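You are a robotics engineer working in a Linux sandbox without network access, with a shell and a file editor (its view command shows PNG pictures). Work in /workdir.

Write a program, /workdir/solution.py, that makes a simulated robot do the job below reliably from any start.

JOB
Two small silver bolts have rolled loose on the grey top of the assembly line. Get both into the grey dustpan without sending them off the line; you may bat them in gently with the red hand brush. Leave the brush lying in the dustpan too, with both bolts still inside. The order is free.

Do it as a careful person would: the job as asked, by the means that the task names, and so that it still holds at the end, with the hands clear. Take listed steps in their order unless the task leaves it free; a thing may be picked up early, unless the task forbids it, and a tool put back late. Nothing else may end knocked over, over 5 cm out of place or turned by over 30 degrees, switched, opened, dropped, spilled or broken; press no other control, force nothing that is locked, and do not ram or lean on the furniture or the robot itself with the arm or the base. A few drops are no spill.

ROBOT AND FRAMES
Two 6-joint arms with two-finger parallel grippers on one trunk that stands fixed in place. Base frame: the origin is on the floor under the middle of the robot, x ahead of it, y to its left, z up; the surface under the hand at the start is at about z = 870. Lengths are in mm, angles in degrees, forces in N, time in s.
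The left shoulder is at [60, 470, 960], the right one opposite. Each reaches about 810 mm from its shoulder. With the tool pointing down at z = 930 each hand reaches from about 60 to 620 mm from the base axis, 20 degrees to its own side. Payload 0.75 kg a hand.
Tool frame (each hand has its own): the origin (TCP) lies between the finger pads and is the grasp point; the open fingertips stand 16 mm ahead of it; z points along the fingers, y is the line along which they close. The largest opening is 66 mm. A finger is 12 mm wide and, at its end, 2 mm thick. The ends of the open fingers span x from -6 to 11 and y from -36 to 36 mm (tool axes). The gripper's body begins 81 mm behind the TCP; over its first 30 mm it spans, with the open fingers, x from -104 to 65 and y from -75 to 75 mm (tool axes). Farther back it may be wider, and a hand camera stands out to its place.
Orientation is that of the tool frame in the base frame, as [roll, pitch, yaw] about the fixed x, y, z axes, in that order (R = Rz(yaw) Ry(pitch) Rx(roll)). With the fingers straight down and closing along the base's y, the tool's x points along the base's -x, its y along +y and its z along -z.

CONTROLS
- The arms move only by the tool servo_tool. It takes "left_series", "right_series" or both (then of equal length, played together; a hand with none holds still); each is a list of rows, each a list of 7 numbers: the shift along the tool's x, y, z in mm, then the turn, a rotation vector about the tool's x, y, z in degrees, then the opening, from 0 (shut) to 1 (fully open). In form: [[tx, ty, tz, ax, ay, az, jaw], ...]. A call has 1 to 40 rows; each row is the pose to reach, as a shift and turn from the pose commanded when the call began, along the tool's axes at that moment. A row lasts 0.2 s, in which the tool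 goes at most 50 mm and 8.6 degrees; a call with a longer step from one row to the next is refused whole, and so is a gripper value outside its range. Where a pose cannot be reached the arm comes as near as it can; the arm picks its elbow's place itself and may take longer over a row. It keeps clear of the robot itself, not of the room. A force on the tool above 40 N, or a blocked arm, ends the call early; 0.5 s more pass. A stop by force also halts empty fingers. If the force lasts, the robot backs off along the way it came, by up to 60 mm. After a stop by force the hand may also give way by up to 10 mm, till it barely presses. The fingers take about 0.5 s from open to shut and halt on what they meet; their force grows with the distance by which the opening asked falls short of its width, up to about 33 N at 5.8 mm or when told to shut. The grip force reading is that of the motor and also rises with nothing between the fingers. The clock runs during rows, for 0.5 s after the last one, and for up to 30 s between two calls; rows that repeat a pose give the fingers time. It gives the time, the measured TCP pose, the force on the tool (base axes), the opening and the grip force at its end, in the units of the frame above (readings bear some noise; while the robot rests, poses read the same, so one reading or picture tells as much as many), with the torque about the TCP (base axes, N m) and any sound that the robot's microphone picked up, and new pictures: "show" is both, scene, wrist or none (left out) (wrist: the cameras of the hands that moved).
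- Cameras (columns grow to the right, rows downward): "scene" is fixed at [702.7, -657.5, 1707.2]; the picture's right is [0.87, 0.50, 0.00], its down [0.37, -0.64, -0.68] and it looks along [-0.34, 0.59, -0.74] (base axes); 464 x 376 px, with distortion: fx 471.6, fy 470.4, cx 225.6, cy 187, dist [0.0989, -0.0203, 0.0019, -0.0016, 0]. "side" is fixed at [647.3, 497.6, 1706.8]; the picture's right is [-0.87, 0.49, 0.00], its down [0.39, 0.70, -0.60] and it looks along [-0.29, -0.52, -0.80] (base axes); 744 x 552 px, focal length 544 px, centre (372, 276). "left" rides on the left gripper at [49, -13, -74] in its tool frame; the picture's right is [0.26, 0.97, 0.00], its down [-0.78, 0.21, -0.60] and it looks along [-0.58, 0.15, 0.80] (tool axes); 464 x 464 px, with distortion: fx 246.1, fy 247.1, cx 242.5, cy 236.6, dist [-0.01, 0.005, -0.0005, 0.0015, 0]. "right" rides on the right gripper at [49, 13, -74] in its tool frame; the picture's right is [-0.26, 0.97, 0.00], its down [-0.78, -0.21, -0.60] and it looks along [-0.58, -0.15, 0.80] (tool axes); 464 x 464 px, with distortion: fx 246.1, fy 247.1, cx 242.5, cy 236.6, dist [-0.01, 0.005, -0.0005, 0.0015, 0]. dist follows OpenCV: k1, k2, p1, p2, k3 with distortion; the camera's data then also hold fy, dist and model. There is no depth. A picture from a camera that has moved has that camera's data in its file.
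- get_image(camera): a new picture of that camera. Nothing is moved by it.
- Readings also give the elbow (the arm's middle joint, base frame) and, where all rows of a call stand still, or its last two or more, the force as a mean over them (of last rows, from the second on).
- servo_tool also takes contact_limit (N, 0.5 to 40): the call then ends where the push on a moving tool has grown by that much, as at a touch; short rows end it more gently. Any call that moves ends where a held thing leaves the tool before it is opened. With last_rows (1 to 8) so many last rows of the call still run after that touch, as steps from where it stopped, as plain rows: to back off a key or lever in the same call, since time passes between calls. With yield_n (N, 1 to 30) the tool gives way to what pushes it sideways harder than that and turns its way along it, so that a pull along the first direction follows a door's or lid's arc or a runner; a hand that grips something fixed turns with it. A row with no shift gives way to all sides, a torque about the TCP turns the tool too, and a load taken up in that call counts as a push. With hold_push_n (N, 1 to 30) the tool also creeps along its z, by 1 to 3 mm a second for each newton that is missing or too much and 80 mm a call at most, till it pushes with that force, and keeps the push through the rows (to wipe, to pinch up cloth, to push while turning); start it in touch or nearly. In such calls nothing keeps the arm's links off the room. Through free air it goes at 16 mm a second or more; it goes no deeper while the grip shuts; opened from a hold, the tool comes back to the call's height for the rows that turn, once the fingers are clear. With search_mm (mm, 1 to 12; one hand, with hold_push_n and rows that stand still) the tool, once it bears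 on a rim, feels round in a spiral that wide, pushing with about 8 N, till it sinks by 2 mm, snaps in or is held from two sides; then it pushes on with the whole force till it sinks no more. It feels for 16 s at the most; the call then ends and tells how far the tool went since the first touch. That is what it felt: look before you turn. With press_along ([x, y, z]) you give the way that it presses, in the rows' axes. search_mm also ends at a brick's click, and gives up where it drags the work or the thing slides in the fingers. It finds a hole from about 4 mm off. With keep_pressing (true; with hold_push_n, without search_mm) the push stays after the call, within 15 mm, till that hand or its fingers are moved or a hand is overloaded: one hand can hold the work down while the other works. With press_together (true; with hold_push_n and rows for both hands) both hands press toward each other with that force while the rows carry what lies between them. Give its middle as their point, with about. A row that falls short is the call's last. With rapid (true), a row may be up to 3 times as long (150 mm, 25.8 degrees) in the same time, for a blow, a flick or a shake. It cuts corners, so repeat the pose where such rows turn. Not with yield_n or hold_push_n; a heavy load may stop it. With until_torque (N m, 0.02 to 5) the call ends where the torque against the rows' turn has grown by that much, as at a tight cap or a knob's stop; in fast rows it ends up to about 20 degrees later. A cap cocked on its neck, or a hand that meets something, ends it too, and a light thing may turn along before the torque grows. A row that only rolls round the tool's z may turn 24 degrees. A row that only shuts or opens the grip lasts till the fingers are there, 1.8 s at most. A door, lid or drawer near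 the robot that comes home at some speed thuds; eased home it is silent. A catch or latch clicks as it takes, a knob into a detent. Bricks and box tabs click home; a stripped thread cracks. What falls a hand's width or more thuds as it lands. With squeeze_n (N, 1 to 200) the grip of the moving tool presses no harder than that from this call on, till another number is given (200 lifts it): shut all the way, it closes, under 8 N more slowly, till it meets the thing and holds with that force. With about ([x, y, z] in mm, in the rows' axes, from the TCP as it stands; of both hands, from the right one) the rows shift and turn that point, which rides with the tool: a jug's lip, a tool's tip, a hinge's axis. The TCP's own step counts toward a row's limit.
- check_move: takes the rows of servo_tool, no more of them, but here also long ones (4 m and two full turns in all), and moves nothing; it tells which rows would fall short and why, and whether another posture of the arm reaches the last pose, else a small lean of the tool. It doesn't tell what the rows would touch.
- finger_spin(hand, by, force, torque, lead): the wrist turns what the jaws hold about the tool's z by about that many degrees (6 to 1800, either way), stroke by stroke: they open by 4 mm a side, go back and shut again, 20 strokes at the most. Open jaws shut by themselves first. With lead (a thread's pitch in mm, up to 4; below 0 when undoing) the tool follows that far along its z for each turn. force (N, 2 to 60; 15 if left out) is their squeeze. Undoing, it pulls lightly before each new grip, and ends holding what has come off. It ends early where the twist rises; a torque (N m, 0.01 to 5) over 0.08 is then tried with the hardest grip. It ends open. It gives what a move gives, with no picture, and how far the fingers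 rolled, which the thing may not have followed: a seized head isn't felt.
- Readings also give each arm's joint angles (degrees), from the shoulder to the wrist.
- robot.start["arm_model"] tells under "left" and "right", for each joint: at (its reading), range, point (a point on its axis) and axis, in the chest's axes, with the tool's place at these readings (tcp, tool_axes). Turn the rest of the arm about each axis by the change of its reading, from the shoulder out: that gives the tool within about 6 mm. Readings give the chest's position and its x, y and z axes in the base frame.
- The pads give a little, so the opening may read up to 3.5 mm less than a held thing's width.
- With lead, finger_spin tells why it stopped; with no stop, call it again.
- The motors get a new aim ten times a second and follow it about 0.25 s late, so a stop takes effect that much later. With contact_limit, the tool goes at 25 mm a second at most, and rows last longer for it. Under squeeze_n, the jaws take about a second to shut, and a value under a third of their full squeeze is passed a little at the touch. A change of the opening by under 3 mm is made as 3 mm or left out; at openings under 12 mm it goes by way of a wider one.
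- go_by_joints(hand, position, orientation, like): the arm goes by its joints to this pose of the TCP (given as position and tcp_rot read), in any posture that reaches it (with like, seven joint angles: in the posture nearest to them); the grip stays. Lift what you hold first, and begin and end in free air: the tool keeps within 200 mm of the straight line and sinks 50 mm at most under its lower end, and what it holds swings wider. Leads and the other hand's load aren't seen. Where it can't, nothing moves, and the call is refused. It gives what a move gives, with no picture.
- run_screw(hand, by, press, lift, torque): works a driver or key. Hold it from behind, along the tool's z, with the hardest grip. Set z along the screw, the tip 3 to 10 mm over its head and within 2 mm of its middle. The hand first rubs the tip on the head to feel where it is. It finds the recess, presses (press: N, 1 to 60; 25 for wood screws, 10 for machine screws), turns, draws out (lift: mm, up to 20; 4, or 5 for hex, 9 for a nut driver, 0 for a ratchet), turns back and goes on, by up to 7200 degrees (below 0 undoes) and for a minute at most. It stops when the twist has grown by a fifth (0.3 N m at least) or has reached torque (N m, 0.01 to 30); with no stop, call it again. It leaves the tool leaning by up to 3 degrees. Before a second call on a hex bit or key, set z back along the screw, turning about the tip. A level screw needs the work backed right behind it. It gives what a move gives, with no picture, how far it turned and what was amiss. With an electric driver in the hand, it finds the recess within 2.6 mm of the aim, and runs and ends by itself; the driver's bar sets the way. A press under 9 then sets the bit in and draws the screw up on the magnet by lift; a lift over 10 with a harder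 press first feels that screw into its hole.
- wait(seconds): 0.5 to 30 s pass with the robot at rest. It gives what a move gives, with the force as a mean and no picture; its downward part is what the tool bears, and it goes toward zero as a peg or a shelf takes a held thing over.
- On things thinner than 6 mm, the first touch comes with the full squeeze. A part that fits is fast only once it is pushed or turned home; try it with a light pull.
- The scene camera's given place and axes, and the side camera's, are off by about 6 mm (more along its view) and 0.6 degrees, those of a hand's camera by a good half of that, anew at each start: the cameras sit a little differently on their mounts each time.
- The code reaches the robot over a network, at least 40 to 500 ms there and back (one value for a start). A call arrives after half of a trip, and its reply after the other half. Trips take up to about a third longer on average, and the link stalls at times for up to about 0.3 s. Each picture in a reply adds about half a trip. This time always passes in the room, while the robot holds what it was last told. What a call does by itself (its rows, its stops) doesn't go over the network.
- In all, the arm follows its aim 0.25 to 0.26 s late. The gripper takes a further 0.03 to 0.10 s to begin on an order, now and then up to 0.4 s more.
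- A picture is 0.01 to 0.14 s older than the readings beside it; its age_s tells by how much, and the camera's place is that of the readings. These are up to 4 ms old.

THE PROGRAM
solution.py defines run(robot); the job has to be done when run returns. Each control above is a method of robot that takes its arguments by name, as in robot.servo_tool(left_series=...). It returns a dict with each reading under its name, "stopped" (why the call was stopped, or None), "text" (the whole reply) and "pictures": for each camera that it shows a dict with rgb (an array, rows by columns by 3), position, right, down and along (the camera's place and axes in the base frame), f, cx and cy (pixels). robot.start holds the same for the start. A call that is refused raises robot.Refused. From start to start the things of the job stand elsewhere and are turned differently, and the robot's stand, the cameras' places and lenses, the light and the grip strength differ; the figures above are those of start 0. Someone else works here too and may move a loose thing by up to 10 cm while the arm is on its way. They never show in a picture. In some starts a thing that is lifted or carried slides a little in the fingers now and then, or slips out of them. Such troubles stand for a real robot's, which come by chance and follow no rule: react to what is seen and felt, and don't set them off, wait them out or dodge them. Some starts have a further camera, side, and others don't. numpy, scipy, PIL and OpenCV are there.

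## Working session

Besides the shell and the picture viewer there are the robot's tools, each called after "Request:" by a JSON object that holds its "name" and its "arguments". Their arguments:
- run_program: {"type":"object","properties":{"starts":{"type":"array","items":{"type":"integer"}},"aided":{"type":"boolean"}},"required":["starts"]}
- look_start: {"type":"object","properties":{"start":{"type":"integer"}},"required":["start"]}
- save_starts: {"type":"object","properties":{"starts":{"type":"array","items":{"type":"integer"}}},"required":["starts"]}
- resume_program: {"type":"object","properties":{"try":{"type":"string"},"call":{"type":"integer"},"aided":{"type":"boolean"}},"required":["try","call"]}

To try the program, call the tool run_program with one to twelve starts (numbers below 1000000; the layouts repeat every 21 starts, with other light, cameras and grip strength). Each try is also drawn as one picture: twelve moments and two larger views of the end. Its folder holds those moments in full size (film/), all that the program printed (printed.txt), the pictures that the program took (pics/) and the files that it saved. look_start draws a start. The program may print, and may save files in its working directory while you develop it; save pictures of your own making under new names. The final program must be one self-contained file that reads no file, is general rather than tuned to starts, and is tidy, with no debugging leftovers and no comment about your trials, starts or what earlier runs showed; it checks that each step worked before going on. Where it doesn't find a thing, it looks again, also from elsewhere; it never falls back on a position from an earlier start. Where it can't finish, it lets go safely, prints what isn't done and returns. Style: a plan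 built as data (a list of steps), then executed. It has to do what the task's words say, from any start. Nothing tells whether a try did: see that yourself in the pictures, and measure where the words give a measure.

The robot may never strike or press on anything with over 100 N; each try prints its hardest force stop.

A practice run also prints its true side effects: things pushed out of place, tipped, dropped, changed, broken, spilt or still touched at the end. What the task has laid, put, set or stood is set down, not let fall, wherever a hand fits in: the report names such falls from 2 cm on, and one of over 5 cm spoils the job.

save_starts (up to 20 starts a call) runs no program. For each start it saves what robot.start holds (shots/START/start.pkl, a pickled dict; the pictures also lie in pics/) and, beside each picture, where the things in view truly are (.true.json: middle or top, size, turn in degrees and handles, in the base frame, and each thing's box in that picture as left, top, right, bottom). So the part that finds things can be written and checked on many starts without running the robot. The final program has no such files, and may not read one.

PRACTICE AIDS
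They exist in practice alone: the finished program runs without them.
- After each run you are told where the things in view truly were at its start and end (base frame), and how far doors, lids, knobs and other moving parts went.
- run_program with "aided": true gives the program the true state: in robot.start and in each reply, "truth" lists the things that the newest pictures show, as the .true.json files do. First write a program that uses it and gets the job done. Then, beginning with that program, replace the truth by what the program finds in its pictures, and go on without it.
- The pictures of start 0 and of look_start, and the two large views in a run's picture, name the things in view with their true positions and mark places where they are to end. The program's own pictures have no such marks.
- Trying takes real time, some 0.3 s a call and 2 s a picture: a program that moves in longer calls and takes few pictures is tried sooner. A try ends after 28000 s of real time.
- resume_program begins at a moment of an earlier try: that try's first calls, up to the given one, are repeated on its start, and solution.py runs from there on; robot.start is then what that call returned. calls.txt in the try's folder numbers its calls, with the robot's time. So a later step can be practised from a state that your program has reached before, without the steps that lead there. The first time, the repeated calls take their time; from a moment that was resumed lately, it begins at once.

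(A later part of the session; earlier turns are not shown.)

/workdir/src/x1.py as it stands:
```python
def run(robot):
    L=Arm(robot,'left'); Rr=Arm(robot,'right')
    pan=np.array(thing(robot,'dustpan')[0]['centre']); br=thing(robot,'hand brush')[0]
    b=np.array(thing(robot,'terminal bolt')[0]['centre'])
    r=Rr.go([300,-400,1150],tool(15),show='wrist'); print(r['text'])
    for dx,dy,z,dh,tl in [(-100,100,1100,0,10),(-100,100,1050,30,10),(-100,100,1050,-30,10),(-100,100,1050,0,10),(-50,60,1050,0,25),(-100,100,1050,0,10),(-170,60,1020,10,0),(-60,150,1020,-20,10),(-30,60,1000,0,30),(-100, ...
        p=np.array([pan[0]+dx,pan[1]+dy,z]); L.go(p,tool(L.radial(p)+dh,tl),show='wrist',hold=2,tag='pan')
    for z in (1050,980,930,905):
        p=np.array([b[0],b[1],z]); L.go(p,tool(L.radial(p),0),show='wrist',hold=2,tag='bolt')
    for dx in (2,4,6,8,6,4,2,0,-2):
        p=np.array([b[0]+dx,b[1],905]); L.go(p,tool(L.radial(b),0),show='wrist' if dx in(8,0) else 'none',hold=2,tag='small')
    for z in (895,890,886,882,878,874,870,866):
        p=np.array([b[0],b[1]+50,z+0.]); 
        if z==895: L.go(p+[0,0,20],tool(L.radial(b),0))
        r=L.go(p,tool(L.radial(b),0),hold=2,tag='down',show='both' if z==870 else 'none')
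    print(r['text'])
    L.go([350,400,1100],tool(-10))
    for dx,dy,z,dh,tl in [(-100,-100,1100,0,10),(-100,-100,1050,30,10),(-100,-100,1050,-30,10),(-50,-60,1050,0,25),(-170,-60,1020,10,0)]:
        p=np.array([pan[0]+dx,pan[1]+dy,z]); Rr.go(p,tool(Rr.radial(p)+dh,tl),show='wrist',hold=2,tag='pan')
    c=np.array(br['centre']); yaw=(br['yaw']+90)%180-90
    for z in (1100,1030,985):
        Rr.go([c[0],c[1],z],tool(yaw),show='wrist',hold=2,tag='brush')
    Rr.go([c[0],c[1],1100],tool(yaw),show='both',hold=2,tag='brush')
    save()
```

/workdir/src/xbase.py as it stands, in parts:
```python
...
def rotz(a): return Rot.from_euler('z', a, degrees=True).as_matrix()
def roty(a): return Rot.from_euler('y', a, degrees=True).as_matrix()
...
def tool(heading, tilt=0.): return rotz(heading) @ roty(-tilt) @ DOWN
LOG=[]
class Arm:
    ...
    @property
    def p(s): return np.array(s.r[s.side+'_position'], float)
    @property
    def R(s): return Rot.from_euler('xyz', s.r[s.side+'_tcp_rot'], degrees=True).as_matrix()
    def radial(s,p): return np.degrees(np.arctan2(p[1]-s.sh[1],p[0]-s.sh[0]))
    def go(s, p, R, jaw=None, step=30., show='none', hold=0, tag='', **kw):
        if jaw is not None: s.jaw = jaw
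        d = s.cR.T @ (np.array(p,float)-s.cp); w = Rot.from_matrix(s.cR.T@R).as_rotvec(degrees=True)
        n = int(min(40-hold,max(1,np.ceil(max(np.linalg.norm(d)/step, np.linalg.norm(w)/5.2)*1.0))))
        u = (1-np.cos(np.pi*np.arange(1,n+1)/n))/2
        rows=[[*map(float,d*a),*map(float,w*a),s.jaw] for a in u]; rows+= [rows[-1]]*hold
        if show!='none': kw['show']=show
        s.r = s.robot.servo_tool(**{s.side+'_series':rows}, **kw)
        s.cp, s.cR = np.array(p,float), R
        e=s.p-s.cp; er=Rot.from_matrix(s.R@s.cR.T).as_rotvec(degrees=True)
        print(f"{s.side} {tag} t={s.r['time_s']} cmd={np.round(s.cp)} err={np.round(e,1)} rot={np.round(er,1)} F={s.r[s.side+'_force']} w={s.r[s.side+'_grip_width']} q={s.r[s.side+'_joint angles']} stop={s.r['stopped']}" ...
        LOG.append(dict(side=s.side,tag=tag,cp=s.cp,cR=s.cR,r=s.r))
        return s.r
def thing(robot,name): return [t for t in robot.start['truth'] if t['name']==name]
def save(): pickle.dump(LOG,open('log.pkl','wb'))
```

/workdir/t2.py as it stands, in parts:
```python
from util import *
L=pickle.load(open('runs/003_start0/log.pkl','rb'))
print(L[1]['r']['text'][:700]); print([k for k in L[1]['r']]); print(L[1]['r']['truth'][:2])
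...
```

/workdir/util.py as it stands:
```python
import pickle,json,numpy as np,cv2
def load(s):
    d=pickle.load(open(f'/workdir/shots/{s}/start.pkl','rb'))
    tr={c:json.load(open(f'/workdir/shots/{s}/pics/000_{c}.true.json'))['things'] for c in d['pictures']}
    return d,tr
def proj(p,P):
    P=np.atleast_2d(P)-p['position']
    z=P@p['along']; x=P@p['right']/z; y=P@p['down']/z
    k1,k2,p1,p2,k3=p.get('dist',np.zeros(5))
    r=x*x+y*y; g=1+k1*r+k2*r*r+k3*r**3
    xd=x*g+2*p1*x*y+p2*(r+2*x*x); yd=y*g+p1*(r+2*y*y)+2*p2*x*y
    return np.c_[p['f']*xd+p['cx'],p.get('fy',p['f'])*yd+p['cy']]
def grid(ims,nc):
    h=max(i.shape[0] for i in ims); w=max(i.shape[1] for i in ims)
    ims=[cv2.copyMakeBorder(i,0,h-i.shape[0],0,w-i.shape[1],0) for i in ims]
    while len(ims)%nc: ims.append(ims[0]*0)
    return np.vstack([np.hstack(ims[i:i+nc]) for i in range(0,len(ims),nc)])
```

View /workdir/v/a.png

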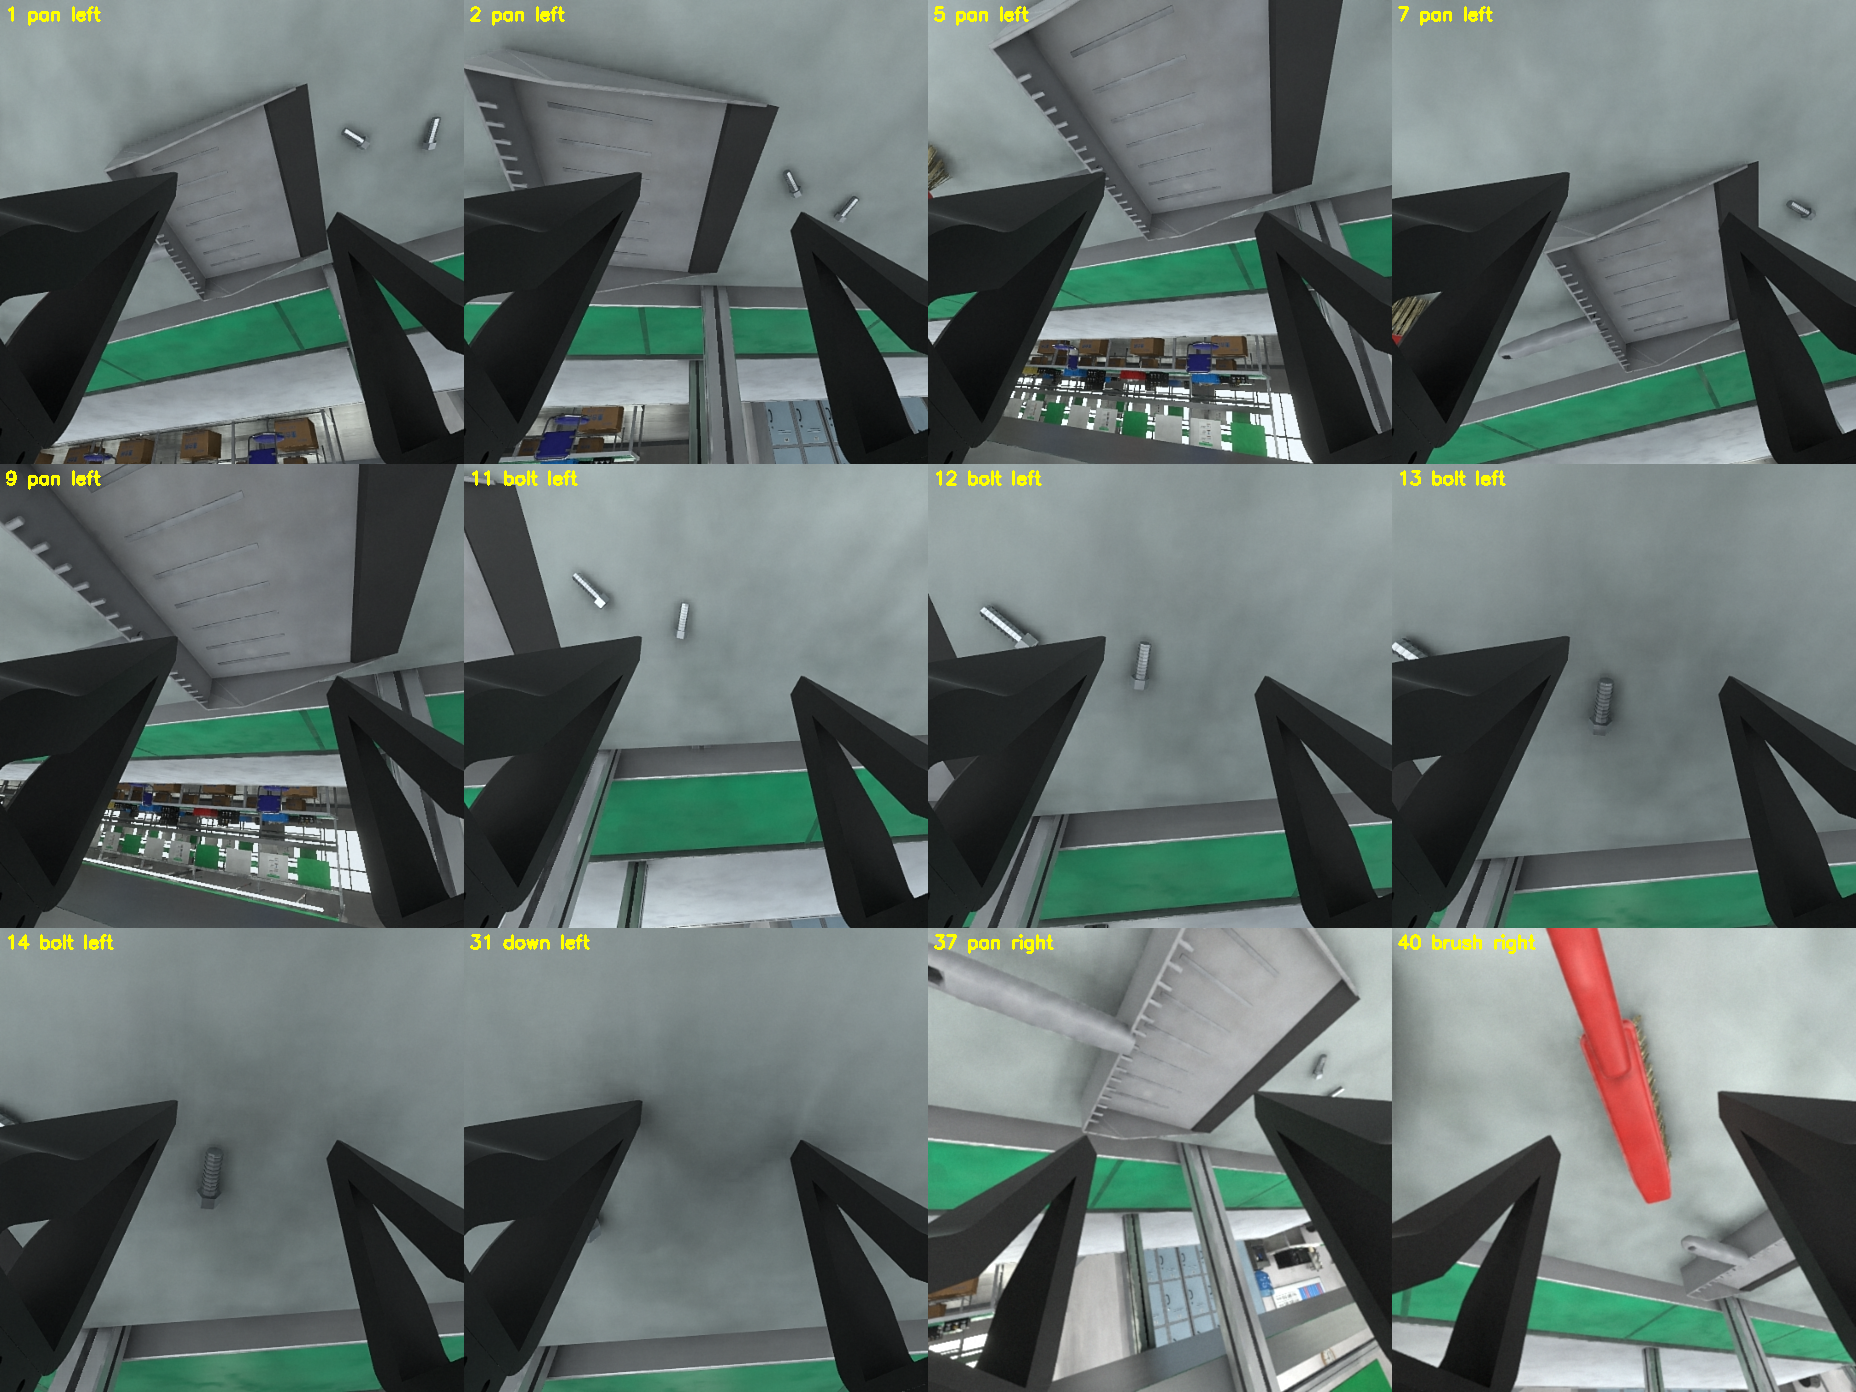

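```bash
cd /workdir; cat > t3.py <<'E'
from util import *
def rect(p,t,z,ur,vr,k):
    a=np.radians(t['yaw']); U=np.array([np.cos(a),np.sin(a),0]); V=np.array([-np.sin(a),np.cos(a),0])
    u,v=np.meshgrid(np.arange(ur[0],ur[1],1/k),np.arange(vr[1],vr[0],-1/k))
    P=np.array([*t['centre'][:2],z])+u[...,None]*U+v[...,None]*V
    q=proj(p,P.reshape(-1,3)).reshape(*u.shape,2).astype(np.float32)
    im=cv2.remap(p['rgb'][:,:,::-1].copy(),q[...,0]-.5,q[...,1]-.5,cv2.INTER_CUBIC)
    for x in range(-200,201,50):
        X=int((x-ur[0])*k); cv2.line(im,(X,0),(X,8),(0,255,255)); cv2.putText(im,str(x),(X-10,20),0,.35,(0,255,255))
        Y=int((vr[1]-x)*k); cv2.line(im,(0,Y),(8,Y),(0,255,255)); cv2.putText(im,str(x),(10,Y+3),0,.35,(0,255,255))
    return im
ims=[]
for s,c,z in [(5,'side',872),(5,'side',934),(10,'side',872),(10,'side',934),(0,'side',872),(0,'side',934)]:
    d,tr=load(s); t=[t for t in tr[c] if t['name']=='dustpan'][0]
    ims.append(rect(d['pictures'][c],t,z,(-200,200),(-160,160),1.5))
for s,c,z in [(5,'side',935),(10,'side',935),(9,'side',935)]:
    d,tr=load(s); t=[t for t in tr[c] if t['name']=='hand brush'][0]
    ims.append(rect(d['pictures'][c],t,z,(-200,200),(-80,80),1.5))
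cv2.imwrite('v/a.png',grid(ims,3)[:1200])
E
python3 t3.py
```

```text
(no output)
```

View /workdir/v/a.png

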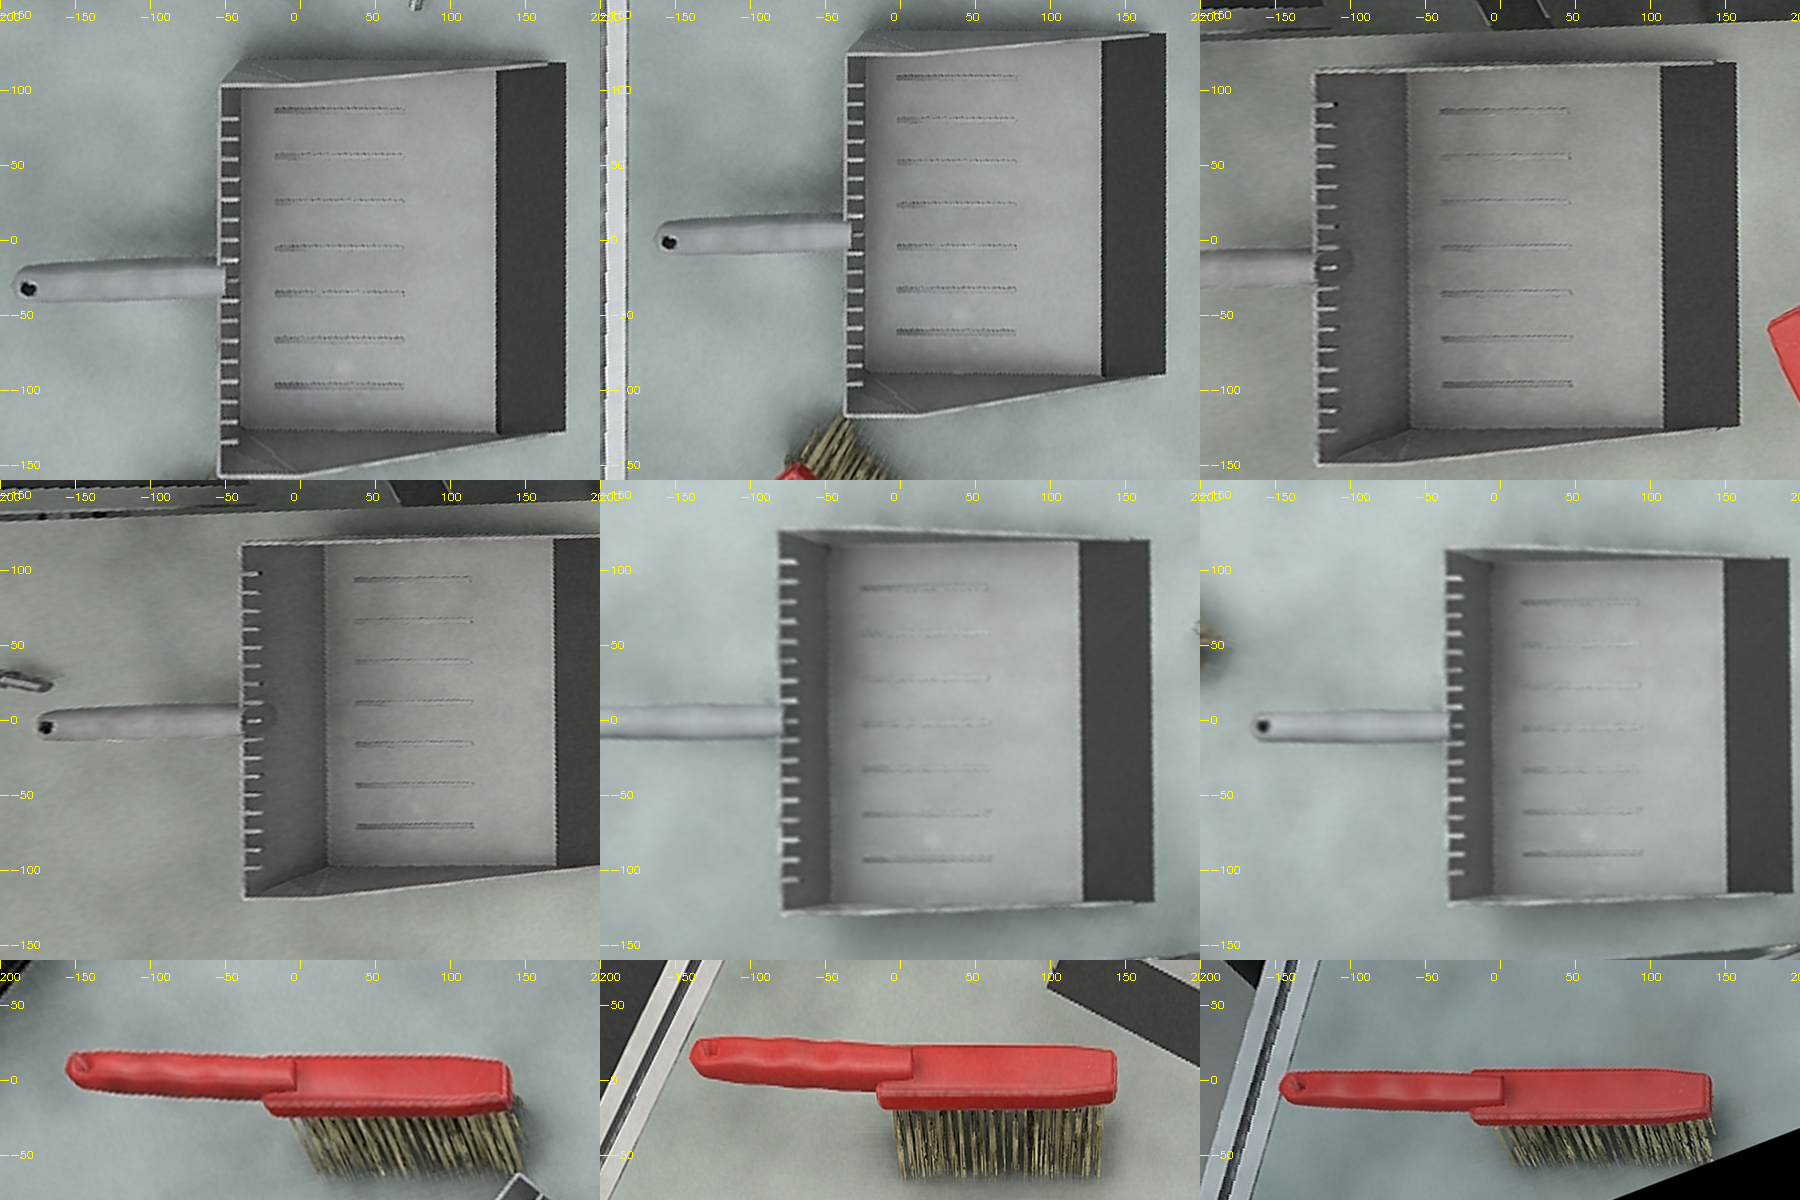

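```bash
cd /workdir
cat > fit0.py <<'E'
from util import *
from scipy.spatial.transform import Rotation as Rot
from scipy.optimize import least_squares
from scipy.ndimage import map_coordinates, gaussian_filter1d
PRM=dict(uf=171.5,zf=0.5,ul=125.5,zl=3.,w=120.5,ub=-43.,zb=3.,ur=-45.,h=62.,wr=121.,uk=0.,ue=160.,ze=4.,wf=119.,rib=30.3,wrf=121.)
def segs(m):
    S=[((m['uf'],-m['w'],m['zf']),(m['uf'],m['w'],m['zf']),1),((m['ul'],-m['w']+3,m['zl']),(m['ul'],m['w']-3,m['zl']),1),
       ((m['ub'],-m['wf'],m['zb']),(m['ub'],m['wf'],m['zb']),0)]
    for s in(-1,1):
        S+=[((m['ur'],s*m['wr'],m['h']),(m['uk'],s*m['wr'],m['h']),0),((m['uk'],s*m['wr'],m['h']),(m['ue'],s*m['wrf'],m['ze']),0),
            ((m['ur'],s*20,m['h']),(m['ur'],s*m['wr'],m['h']),0),((m['ur'],s*m['wr'],5),(m['ur'],s*m['wr'],m['h']),0),((m['ub'],s*m['wf'],m['zb']),(m['ul'],s*m['wf'],m['zl']),0)]
    return S
NS=[max(2,int(np.linalg.norm(np.subtract(a,b))/14)) for a,b,_ in segs(PRM)]
def pts(m):
    P=[];D=[]
    for (a,b,_),n in zip(segs(m),NS):
        a=np.array(a,float);b=np.array(b,float)
        for t in (np.arange(n)+.5)/n: P.append(a+t*(b-a));D.append((b-a)/np.linalg.norm(b-a))
    return np.array(P),np.array(D)
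def visible(P,C):
    vis=np.ones(len(P),bool); d=C-P
    for s in(-1,1):
        t=(s*121-P[:,1])/d[:,1]; Q=P+t[:,None]*d
        vis&=~((t>1e-3)&(t<1)&(Q[:,0]>-45)&(Q[:,2]<np.interp(Q[:,0],[0,160,171],[64,6,0]))&(np.abs(P[:,1]-s*121)+(P[:,2]<4)*3>2.5))
    t=(-45-P[:,0])/d[:,0]; Q=P+t[:,None]*d
    vis&=~((t>1e-3)&(t<1)&(abs(Q[:,1])<121)&(Q[:,2]<64))
    return vis
def frame(t):
    R=Rot.from_euler('z',t['yaw'],degrees=True).as_matrix(); return R,np.array([*t['centre'][:2],870.])
def moved(p,x,piv):
    R=Rot.from_rotvec(x[3:6],degrees=True).as_matrix(); q=dict(p)
    q['position']=R@(p['position']-piv)+piv+x[:3]
    for k in('right','down','along'): q[k]=R@p[k]
    return q
def feat(p):
    f=cv2.GaussianBlur(np.log(p['rgb'].astype(np.float32)+12),(0,0),.8)
    g=f.mean(2); c=cv2.GaussianBlur(f[...,1]-(f[...,0]+f[...,2])/2,(0,0),1.)*4
    return g,c
def match(p,F,Pw,Dw,R,mask):
    a=proj(p,Pw);b=proj(p,Pw+Dw*5)-a; t=b/np.linalg.norm(b,axis=1)[:,None]; n=np.c_[-t[:,1],t[:,0]]
    s=np.arange(-R-1,R+1.1,.5); G=0
    Q=a[:,None,None]+n[:,None,None]*s[None,:,None,None]+b[:,None,None]*np.linspace(-1.2,1.2,5)[None,None,:,None]
    for f in F:
        pr=map_coordinates(f,[Q[...,1]-.5,Q[...,0]-.5],order=1,mode='nearest').mean(2); G=G+np.gradient(pr,axis=1)**2
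    ok=map_coordinates(mask,[Q[:,:,2,1],Q[:,:,2,0]],order=0,cval=0)>0
    G=np.sqrt(G)*ok; G=np.minimum(G,.03+G*.1); Gw=G*np.exp(-.5*(s/R)**2)
    k=Gw.argmax(1); i=np.arange(len(a))
    good=(G[i,k]>.008)&ok[:,len(s)//2]
    return a+n*s[k][:,None],n,good
def fingermask(side):
    m=np.ones((464,464),np.uint8)
    a=np.array([[0,190],[180,162],[188,200],[70,464],[0,464]]); b=np.array([[318,225],[335,200],[464,270],[464,464],[355,464]])
    if side=='right': a=np.array([[0,275],[160,198],[178,225],[130,464],[0,464]]); b=np.array([[318,155],[464,165],[464,464],[440,464],[318,198]])
    cv2.fillPoly(m,[a],0);cv2.fillPoly(m,[b],0); return m
def fitcam(p,t,piv,mask,m=PRM,x0=None,sig=(8,8,8,4,4,4)):
    R,o=frame(t); P,D=pts(m); Pw=P@R.T+o; Dw=D@R.T; F=feat(p); sig=np.array(sig,float)
    def score(x,r):
        q=moved(p,x,piv); v=visible(P,(q['position']-o)@R)&((Pw-q['position'])@q['along']>30)
        y,n,g=match(q,F,Pw[v],Dw[v],r,mask); e=((proj(q,Pw[v])-y)*n).sum(1); return (g*np.exp(-.5*(e/1.2)**2)).sum()
    best=None
    rng=np.random.default_rng(0)
    for tr in range(1 if x0 is not None else 8):
        x=x0.copy() if x0 is not None else np.r_[0,0,0,rng.normal(size=3)*3*(tr>0)]
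        for r in ((3,2) if x0 is not None else (24,16,10,6,3,2)):
            q=moved(p,x,piv); v=np.where(visible(P,(q['position']-o)@R)&((Pw-q['position'])@q['along']>30))[0]
            y,n,g=match(q,F,Pw[v],Dw[v],r,mask); v=v[g];y=y[g];n=n[g]
            f=lambda x:np.r_[((proj(moved(p,x,piv),Pw[v])-y)*n).sum(1)/(r/4+.3),x/sig]
            x=least_squares(f,x,loss='cauchy',max_nfev=8).x
        s=score(x,4)
        if best is None or s>best[0]: best=(s,x,v,y,n)
    return best
def draw(p,t,x,piv,m=PRM):
    R,o=frame(t); P,D=pts(m); q=moved(p,x,piv); v=visible(P,(q['position']-o)@R); im=p['rgb'][:,:,::-1].copy()
    for a in proj(q,P[v]@R.T+o): 
        if np.abs(a).max()<2000: cv2.circle(im,(int(a[0]),int(a[1])),1,(0,0,255),-1)
    return im
if __name__=='__main__':
    L=pickle.load(open('runs/003_start0/log.pkl','rb'))
    t=[t for t in L[1]['r']['truth'] if t['name']=='dustpan'][0]; ims=[];obs=[]
    for i,e in enumerate(L):
        if e['tag']!='pan': continue
        s=e['side'];r=e['r'];p=r['pictures'][s];piv=np.array(r[s+'_position'])
        b=fitcam(p,t,piv,fingermask(s)); x=b[1]
        Rt=Rot.from_euler('xyz',r[s+'_tcp_rot'],degrees=True).as_matrix()
        print(i,s,round(b[0]),len(b[2]),'world',np.round(x,1),'tool',np.round(np.r_[x[:3]@Rt,x[3:]@Rt],1),r[s+'_joint angles'])
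        ims.append(draw(p,t,x,piv)); obs.append((p,t,piv,fingermask(s),x))
    cv2.imwrite('v/a.png',grid(ims[:4]+ims[6:10]+ims[10:14],4)); pickle.dump(obs,open('obs0.pkl','wb'))
E
time python3 fit0.py
```

```text
1 left 68 89 world [ -2.9  -1.2 -11.3   6.8   3.7   2.4] tool [ 3.4 -2.7 10.9 -3.3  7.2 -1.9] [44.7, 41.1, 0.0, 18.1, -0.4, 111.1, 4.9]
2 left 64 77 world [ 2.8 -2.9 10.4  3.3  0.7  1.6] tool [ -4.6  -2.2 -10.   -3.3   1.3  -1.2] [46.0, 36.8, 0.0, 40.1, -5.4, 97.6, 35.3]
3 left 66 70 world [-2.   2.9 -2.5  4.1  0.1  0.9] tool [ 3.8 -0.8  1.9 -1.5  3.9 -0.7] [42.5, 34.2, 0.0, 43.1, 4.7, 95.8, -26.2]
4 left 60 73 world [ 0.7  1.  -0.6  3.7  0.4  1. ] tool [ 0.2  1.3  0.6 -2.7  2.7 -0.7] [44.3, 34.2, 0.0, 44.8, -0.3, 94.0, 4.6]
5 left 62 75 world [ 0.8 -3.6 -0.3  4.1  1.2  1.1] tool [-2.5 -2.3  1.5 -2.6  3.5 -0. ] [44.0, 35.4, 0.0, 42.6, -1.4, 78.3, 4.7]
6 left 60 73 world [ 1.4  0.3 -0.9  3.7  0.3  1.1] tool [-0.7  1.1  1.  -2.8  2.6 -0.7] [44.4, 33.8, 0.0, 45.4, -0.6, 93.4, 4.7]
7 left 53 73 world [ 3.7 -8.6 10.1  5.4  1.1  2.1] tool [ -8.   -4.6 -10.2  -3.6   4.1  -2.1] [52.6, 38.7, 0.0, 38.1, 0.3, 103.9, 14.9]
8 left 56 76 world [-1.1 15.9 -9.5 -2.5  0.8  0.2] tool [14.4  9.   7.6  2.1 -1.5 -0.5] [36.4, 30.6, 0.0, 56.3, 3.2, 86.5, -16.3]
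9 left 56 66 world [-3.2 -2.8 -6.1  3.6 -0.   0.1] tool [ 3.7 -4.2  5.  -2.6  2.2  1.3] [42.2, 33.0, 0.0, 57.2, -1.9, 60.6, 4.9]
10 left 73 94 world [-4.6 16.  -9.9  2.3  3.3  1.7] tool [15.3  9.5  7.1  0.   4.  -1.8] [44.1, 42.0, 0.0, 17.0, -0.4, 110.4, 4.6]
34 right 47 62 world [  5.4  40.6 -11.5   0.4  -1.1   1.4] tool [-28.5  26.9  16.6   0.2  -1.1  -1.4] [41.3, 43.7, 0.0, 14.3, 0.4, 112.5, 0.1]
35 right 56 75 world [-6.  15.6  6.2  2.1  0.4  0.1] tool [-13.6  10.9  -4.1  -1.1  -1.9  -0. ] [39.5, 34.9, 0.0, 43.9, 5.5, 95.2, -30.9]
36 right 39 53 world [13.3 11.4 27.7 -0.8  6.4  0.5] tool [-19.6   8.4 -24.9  -0.6   6.4  -0.4] [43.3, 33.6, 0.0, 44.0, -4.8, 94.6, 30.7]
37 right 58 75 world [-2.2  6.1 -1.3  4.   0.6  0. ] tool [-1.6  6.   2.2 -3.1 -2.2  1.4] [41.3, 34.5, 0.0, 43.9, 0.4, 76.8, 0.2]
38 right 47 60 world [  3.6 -10.9   6.9   4.8   4.1   2.4] tool [ 7.6 -8.6 -6.9 -5.9 -2.1 -2.5] [50.0, 34.2, 0.0, 47.9, 0.1, 98.1, -9.8]
real	0m5.766s
user	0m5.644s
sys	0m0.183s
```

View /workdir/v/a.png

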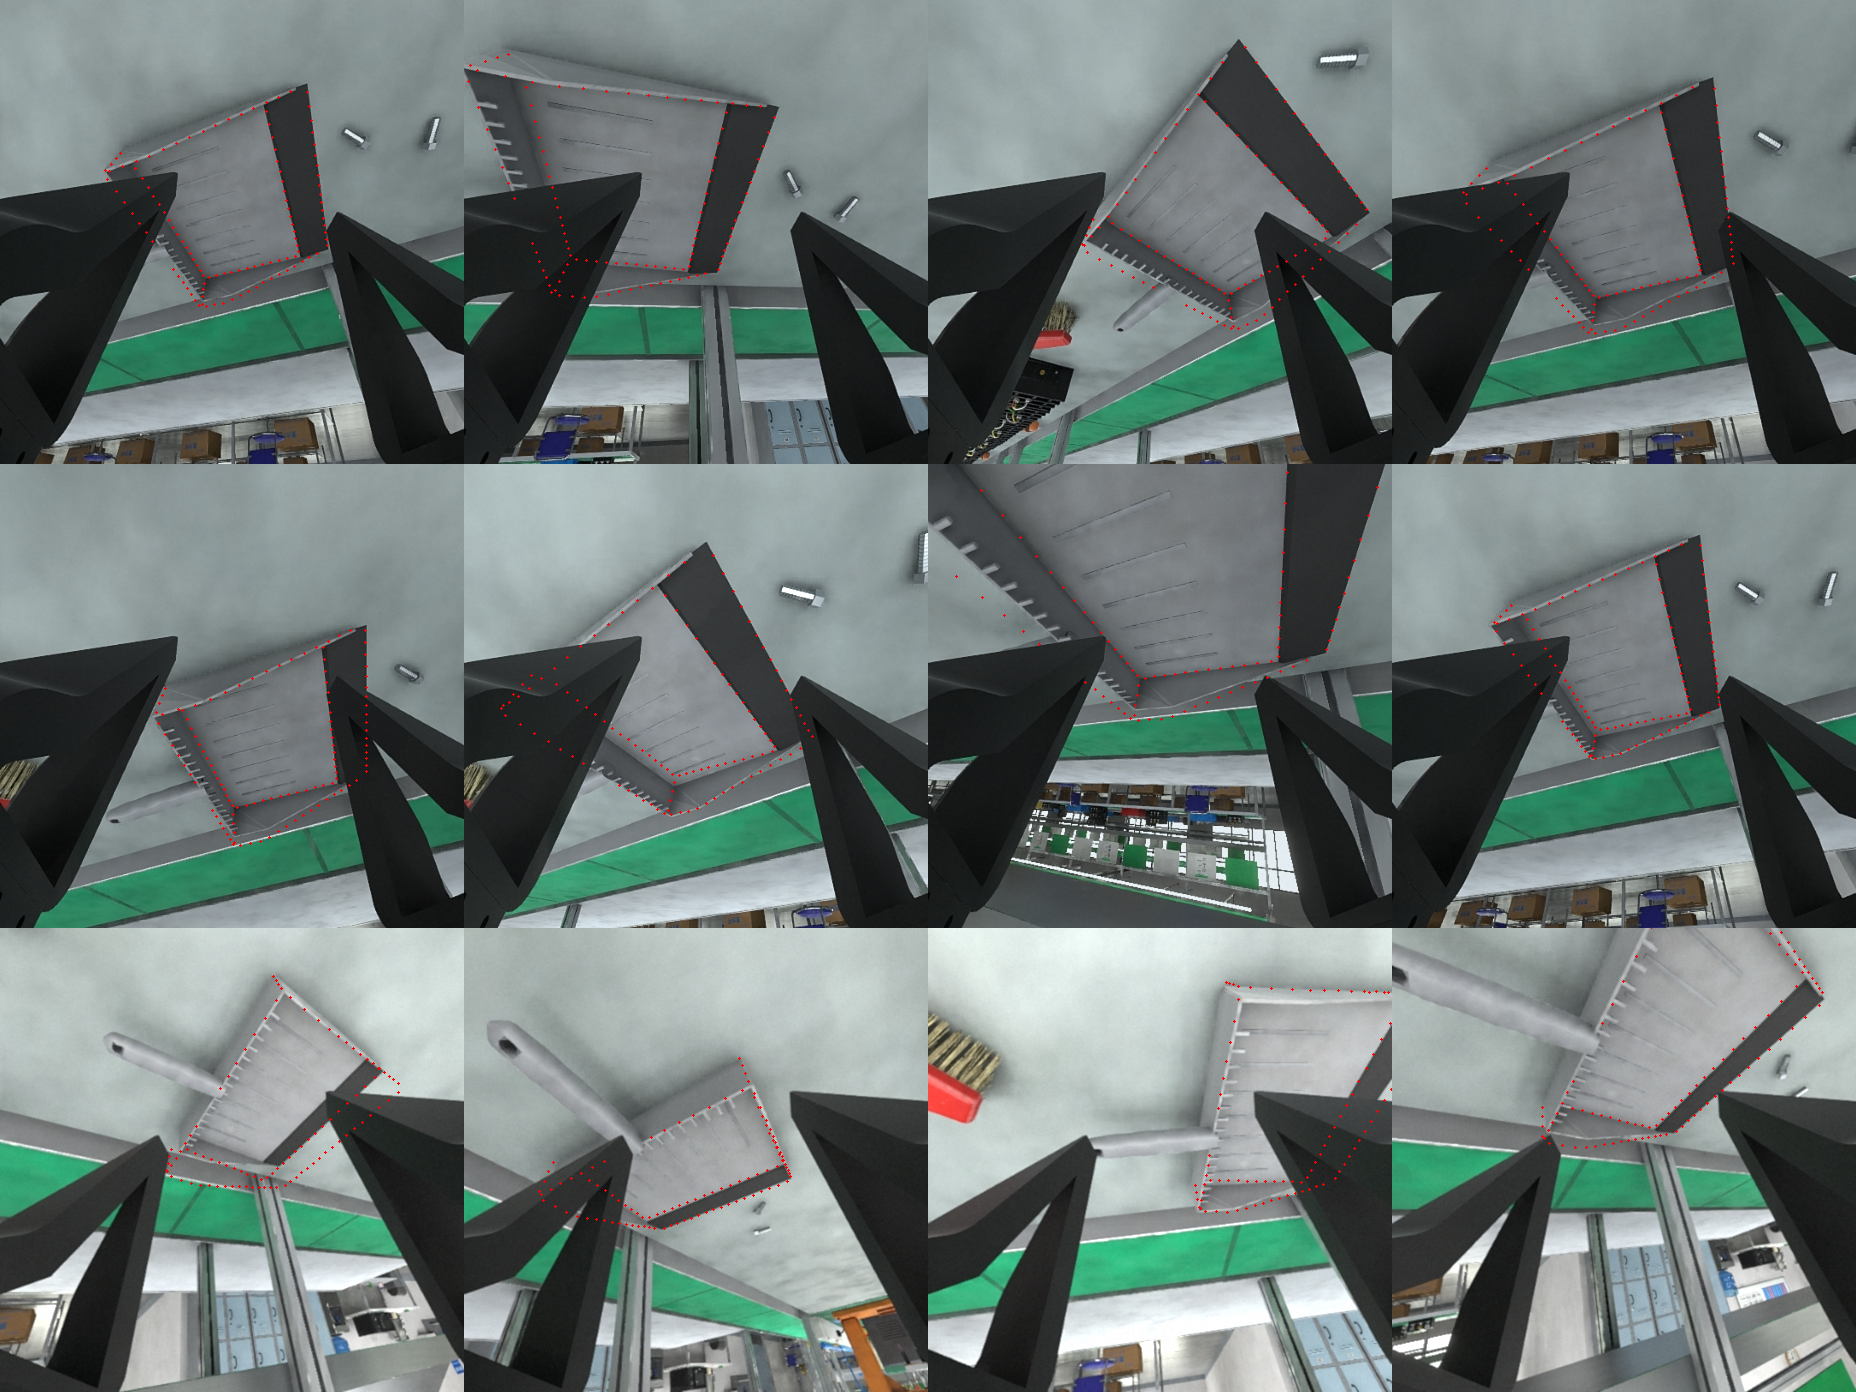

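```bash
cd /workdir; cat > fit1.py <<'E'
from fit0 import *
import fit0
m=dict(PRM); m['h']=53
obs=[]
for s in range(0,21):
    d,tr=load(s)
    for c in ('side',):
        t=[t for t in tr[c] if t['name']=='dustpan'][0]; p=d['pictures'][c]
        obs.append([p,t,np.array([*t['centre'][:2],870.]),np.ones(p['rgb'].shape[:2],np.uint8),None,(10,10,8,.5,.5,.7)])
for o in pickle.load(open('obs0.pkl','rb')): obs.append([*o[:4],None,(5,5,5,4,4,4)])
keys=['zf','ul','zl','w','ub','zb','ur','h','wr','uk','ue','ze','wf','wrf']
for it in range(4):
    M=[]
    for o in obs:
        b=fitcam(o[0],o[1],o[2],o[3],m,x0=o[4] if it%2 else None,sig=o[5]); o[4]=b[1]; M.append(b)
    use=[i for i,b in enumerate(M) if b[0]>.6*len(b[2])]
    def f(z):
        mm=dict(m); mm.update(zip(keys,z[:len(keys)])); P,_=pts(mm); r=[(z[:len(keys)]-[PRM[k] for k in keys])/6]
        for j,i in enumerate(use):
            o=obs[i];_,_,v,y,n=M[i]; x=z[len(keys)+6*j:][:6]; R,og=frame(o[1])
            r+=[((proj(moved(o[0],x,o[2]),P[v]@R.T+og)-y)*n).sum(1)/.6,x/o[5]]
        return np.concatenate(r)
    z=least_squares(f,np.r_[[m[k] for k in keys],np.concatenate([obs[i][4] for i in use])],loss='cauchy',max_nfev=10).x
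    m.update(zip(keys,z[:len(keys)])); print(len(use),{k:round(float(v),1) for k,v in m.items()})
for o,b in list(zip(obs,M))[21:]: print(round(b[0]),len(b[2]),np.round(o[4],1))
ims=[draw(o[0],o[1],o[4],o[2],m) for o in obs[21:]]
cv2.imwrite('v/a.png',grid([cv2.resize(ims[i][:330],None,fx=1.4,fy=1.4) for i in (1,2,4,8,10,13)],3))
E
time python3 fit1.py
```

```text
36 {'uf': 171.5, 'zf': 1.1, 'ul': 125.6, 'zl': 5.0, 'w': 120.9, 'ub': -42.6, 'zb': 3.4, 'ur': -44.1, 'h': 51.1, 'wr': 120.7, 'uk': 4.8, 'ue': 159.8, 'ze': 4.8, 'wf': 119.3, 'rib': 30.3, 'wrf': 120.5}
36 {'uf': 171.5, 'zf': 2.6, 'ul': 125.9, 'zl': 6.6, 'w': 120.2, 'ub': -41.6, 'zb': 4.3, 'ur': -42.3, 'h': 51.0, 'wr': 120.1, 'uk': 8.1, 'ue': 159.7, 'ze': 5.9, 'wf': 119.1, 'rib': 30.3, 'wrf': 119.8}
36 {'uf': 171.5, 'zf': 2.6, 'ul': 125.8, 'zl': 6.6, 'w': 119.4, 'ub': -42.1, 'zb': 4.5, 'ur': -42.4, 'h': 50.9, 'wr': 120.4, 'uk': 9.4, 'ue': 159.8, 'ze': 6.1, 'wf': 119.9, 'rib': 30.3, 'wrf': 120.1}
36 {'uf': 171.5, 'zf': 2.5, 'ul': 125.8, 'zl': 6.6, 'w': 119.6, 'ub': -42.3, 'zb': 4.6, 'ur': -42.4, 'h': 50.8, 'wr': 120.5, 'uk': 10.1, 'ue': 160.4, 'ze': 5.9, 'wf': 120.3, 'rib': 30.3, 'wrf': 120.3}
90 101 [ -6.4  -0.  -17.8   6.9   2.2   2.1]
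76 90 [ 1.6 -2.9  1.3  4.2 -1.   1.3]
85 96 [-3.2  2.7 -1.6  4.3 -0.4  0.8]
81 95 [-1.1 -0.2 -0.6  4.3 -0.4  0.9]
83 92 [-1.6 -2.2 -3.5  4.  -0.2  0.8]
79 95 [-0.2  0.4 -1.   3.9 -0.5  0.9]
74 86 [-0.8  1.7  0.6  4.  -1.   1.1]
78 85 [-2.1  1.4 -0.2  4.4  0.1  0.1]
68 76 [ 0.  -2.  -4.4  3.4  0.2 -0. ]
89 104 [ -6.4   1.  -18.7   6.3   2.    2. ]
43 56 [  8.1 -26.3 -22.7  12.6   1.4   0.6]
64 66 [-5.1 -0.3  0.7  5.4  0.9  0.3]
36 40 [15.8 -5.6 23.6  2.9  7.7  0.4]
64 70 [ 2.6 -3.8  0.3  5.5  1.3  1. ]
63 72 [-1.2  8.5 -3.1  4.4  2.1  0. ]
real	0m49.141s
user	0m55.634s
sys	0m0.347s
```

View /workdir/v/a.png

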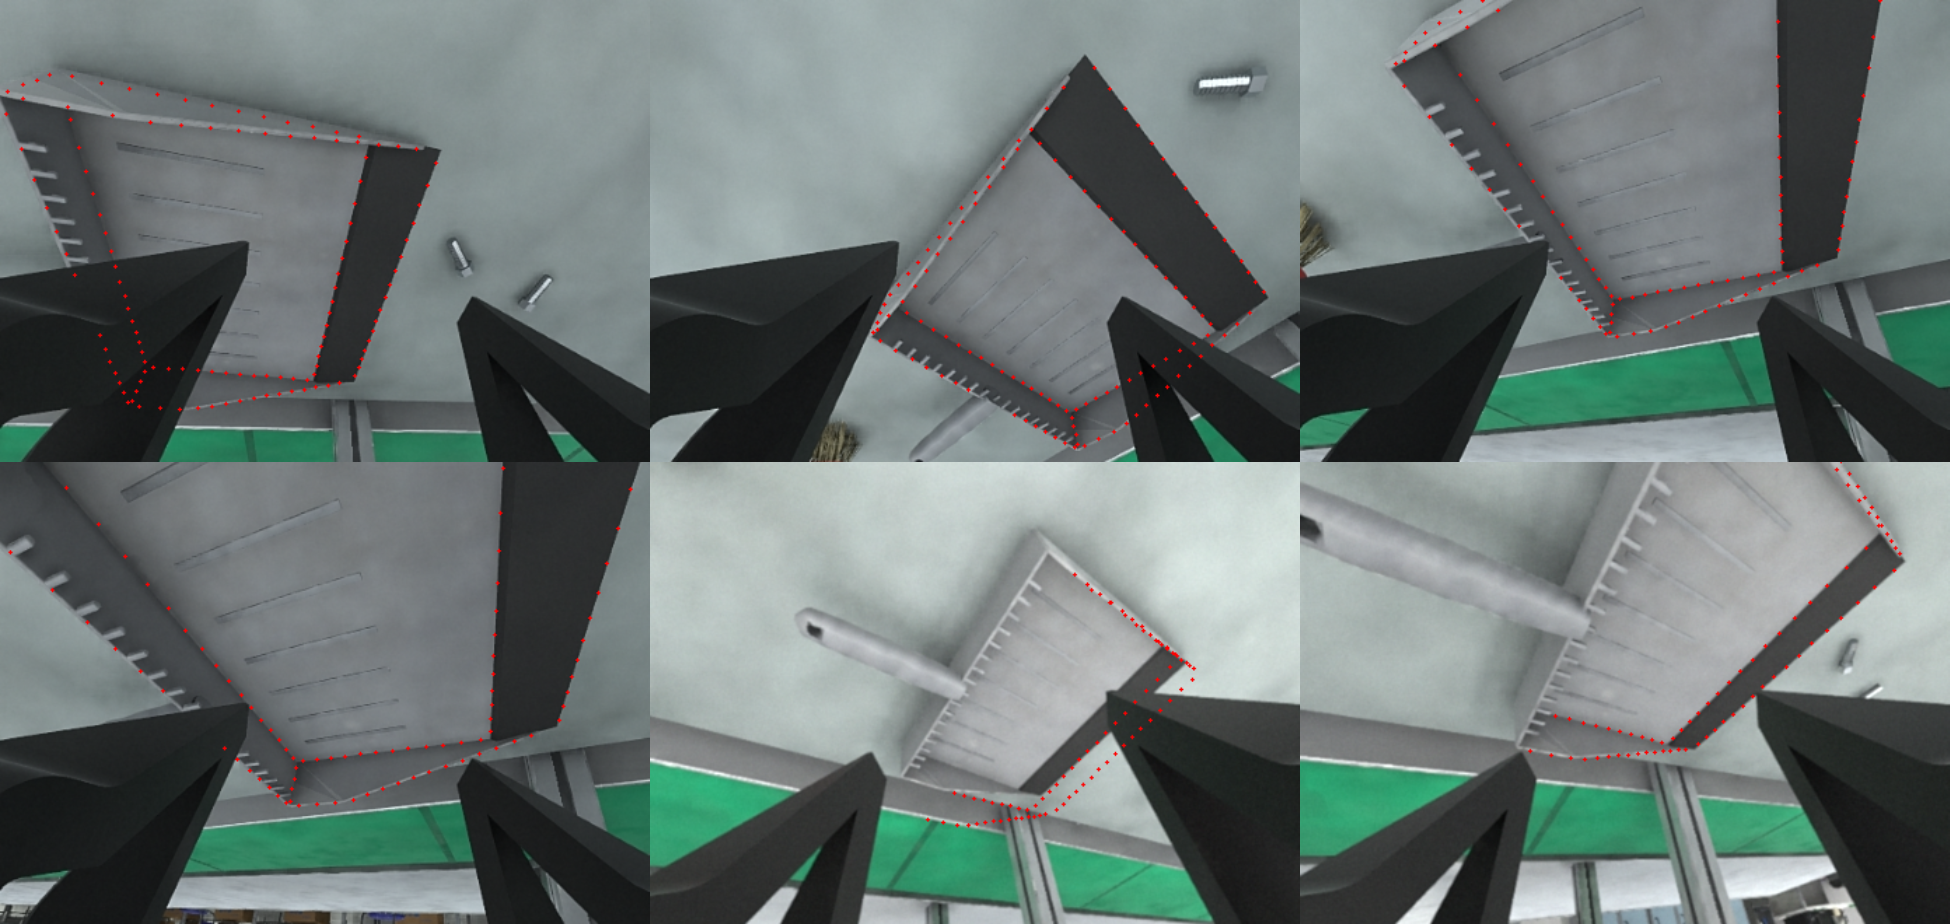

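```bash
cd /workdir
cat >> src/xbase.py <<'E'
A_,B_,C_,OFF=305.85,300.,200.,11.23
def ik(p,R,sh,side):
    W=np.asarray(p,float)-C_*R[:,2]-sh; h=np.degrees(np.arctan2(W[1],W[0])); r=np.hypot(W[0],W[1])
    c=(W@W-A_**2-B_**2)/(2*A_*B_)
    if c>np.cos(np.radians(16)): return None
    b=np.arccos(c); al=np.arctan2(r,W[2])-np.arctan2(B_*np.sin(b),A_+B_*np.cos(b))
    M=(rotz(h)@roty(np.degrees(al+b))).T@R; e=Rot.from_matrix(M).as_euler('ZYZ',degrees=True); s=1 if side=='right' else -1
    return np.array([s*h,np.degrees(al)-OFF,np.degrees(b)+OFF,s*e[0],e[1],s*e[2]])
def fk(q,sh,side):
    s=1 if side=='right' else -1
    H=rotz(s*q[0]); F=H@roty(q[1]+q[2]); R=F@rotz(s*q[3])@roty(q[4])@rotz(s*q[5])
    return sh+A_*(H@roty(q[1]+OFF))[:,2]+B_*F[:,2]+C_*R[:,2],R
E
cat > src/x2.py <<'E'
def run(robot):
    L=Arm(robot,'left'); Rr=Arm(robot,'right')
    t=thing(robot,'dustpan')[0]; a=np.radians(t['yaw']); pan=np.array(t['centre'])+60*np.array([np.cos(a),np.sin(a),0])
    rng=np.random.default_rng(1)
    for A,O,sg in((L,Rr,1),(Rr,L,-1)):
        O.go([300,-sg*400,1150],tool(O.radial([300,-sg*400])))
        p=np.array([330,sg*200,1100.]); r=robot.go_by_joints(hand=A.side,position=list(p),orientation=list(Rot.from_matrix(tool(A.radial(p))).as_euler('xyz',degrees=True)),like=A.r[A.side+'_joint angles'])
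        print(r['text'][:450]); A.r=r; A.cp=p; A.cR=tool(A.radial(p)); A.go(p,A.cR,hold=1,tag='sync')
        n=0
        while n<9:
            tl=rng.uniform(-10,45); dh=rng.uniform(-70,70); z=rng.uniform(1000,1080); hd=A.radial(pan)+dh
            back=rng.uniform(30,130)+tl*1.5
            p=np.array([pan[0]-back*np.cos(np.radians(hd)),pan[1]-back*np.sin(np.radians(hd)),z]); R=tool(hd,tl)
            q=ik(p,R,A.sh,A.side)
            if q is None or q[4]>118 or p[0]>640: continue
            n+=1; A.go(p,R,hold=3,show='wrist',tag='pan')
            for k in range(2):
                q=q+rng.normal(size=6)*.8; q[2]=max(q[2],27); A.go(*fk(q,A.sh,A.side),hold=2,tag='small')
        if sg==1:
            p=np.array([450,430,930.]); R=tool(A.radial(p)); A.go(p+[0,0,120],R); A.go(p,R,hold=2)
            r=robot.servo_tool(left_series=[[0,0,0,0,0,0,1.]]*20,hold_push_n=3); print(r['text']); LOG.append(dict(side='left',tag='push',r=r,cp=p,cR=R))
            r=robot.servo_tool(left_series=[[0,0,0,0,0,0,1.]]*3,show='wrist'); print(r['text'][:300]); LOG.append(dict(side='left',tag='push2',r=r,cp=p,cR=R))
            r=robot.servo_tool(left_series=[[0,0,-40,0,0,0,1.]]*3); print(r['text'][:300])
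            r=robot.servo_tool(left_series=[[0,0,4.*k,0,0,0,1.] for k in range(1,16)],contact_limit=10); print(r['text']); LOG.append(dict(side='left',tag='push3',r=r,cp=p,cR=R))
            r=robot.servo_tool(left_series=[[0,0,-40.*k,0,0,0,1.] for k in range(1,5)]); print(r['text'][:300])
            A.cp=p+[0,0,110]
    save()
E
cat src/xbase.py src/x2.py > solution.py
```

```text
(no output)
```

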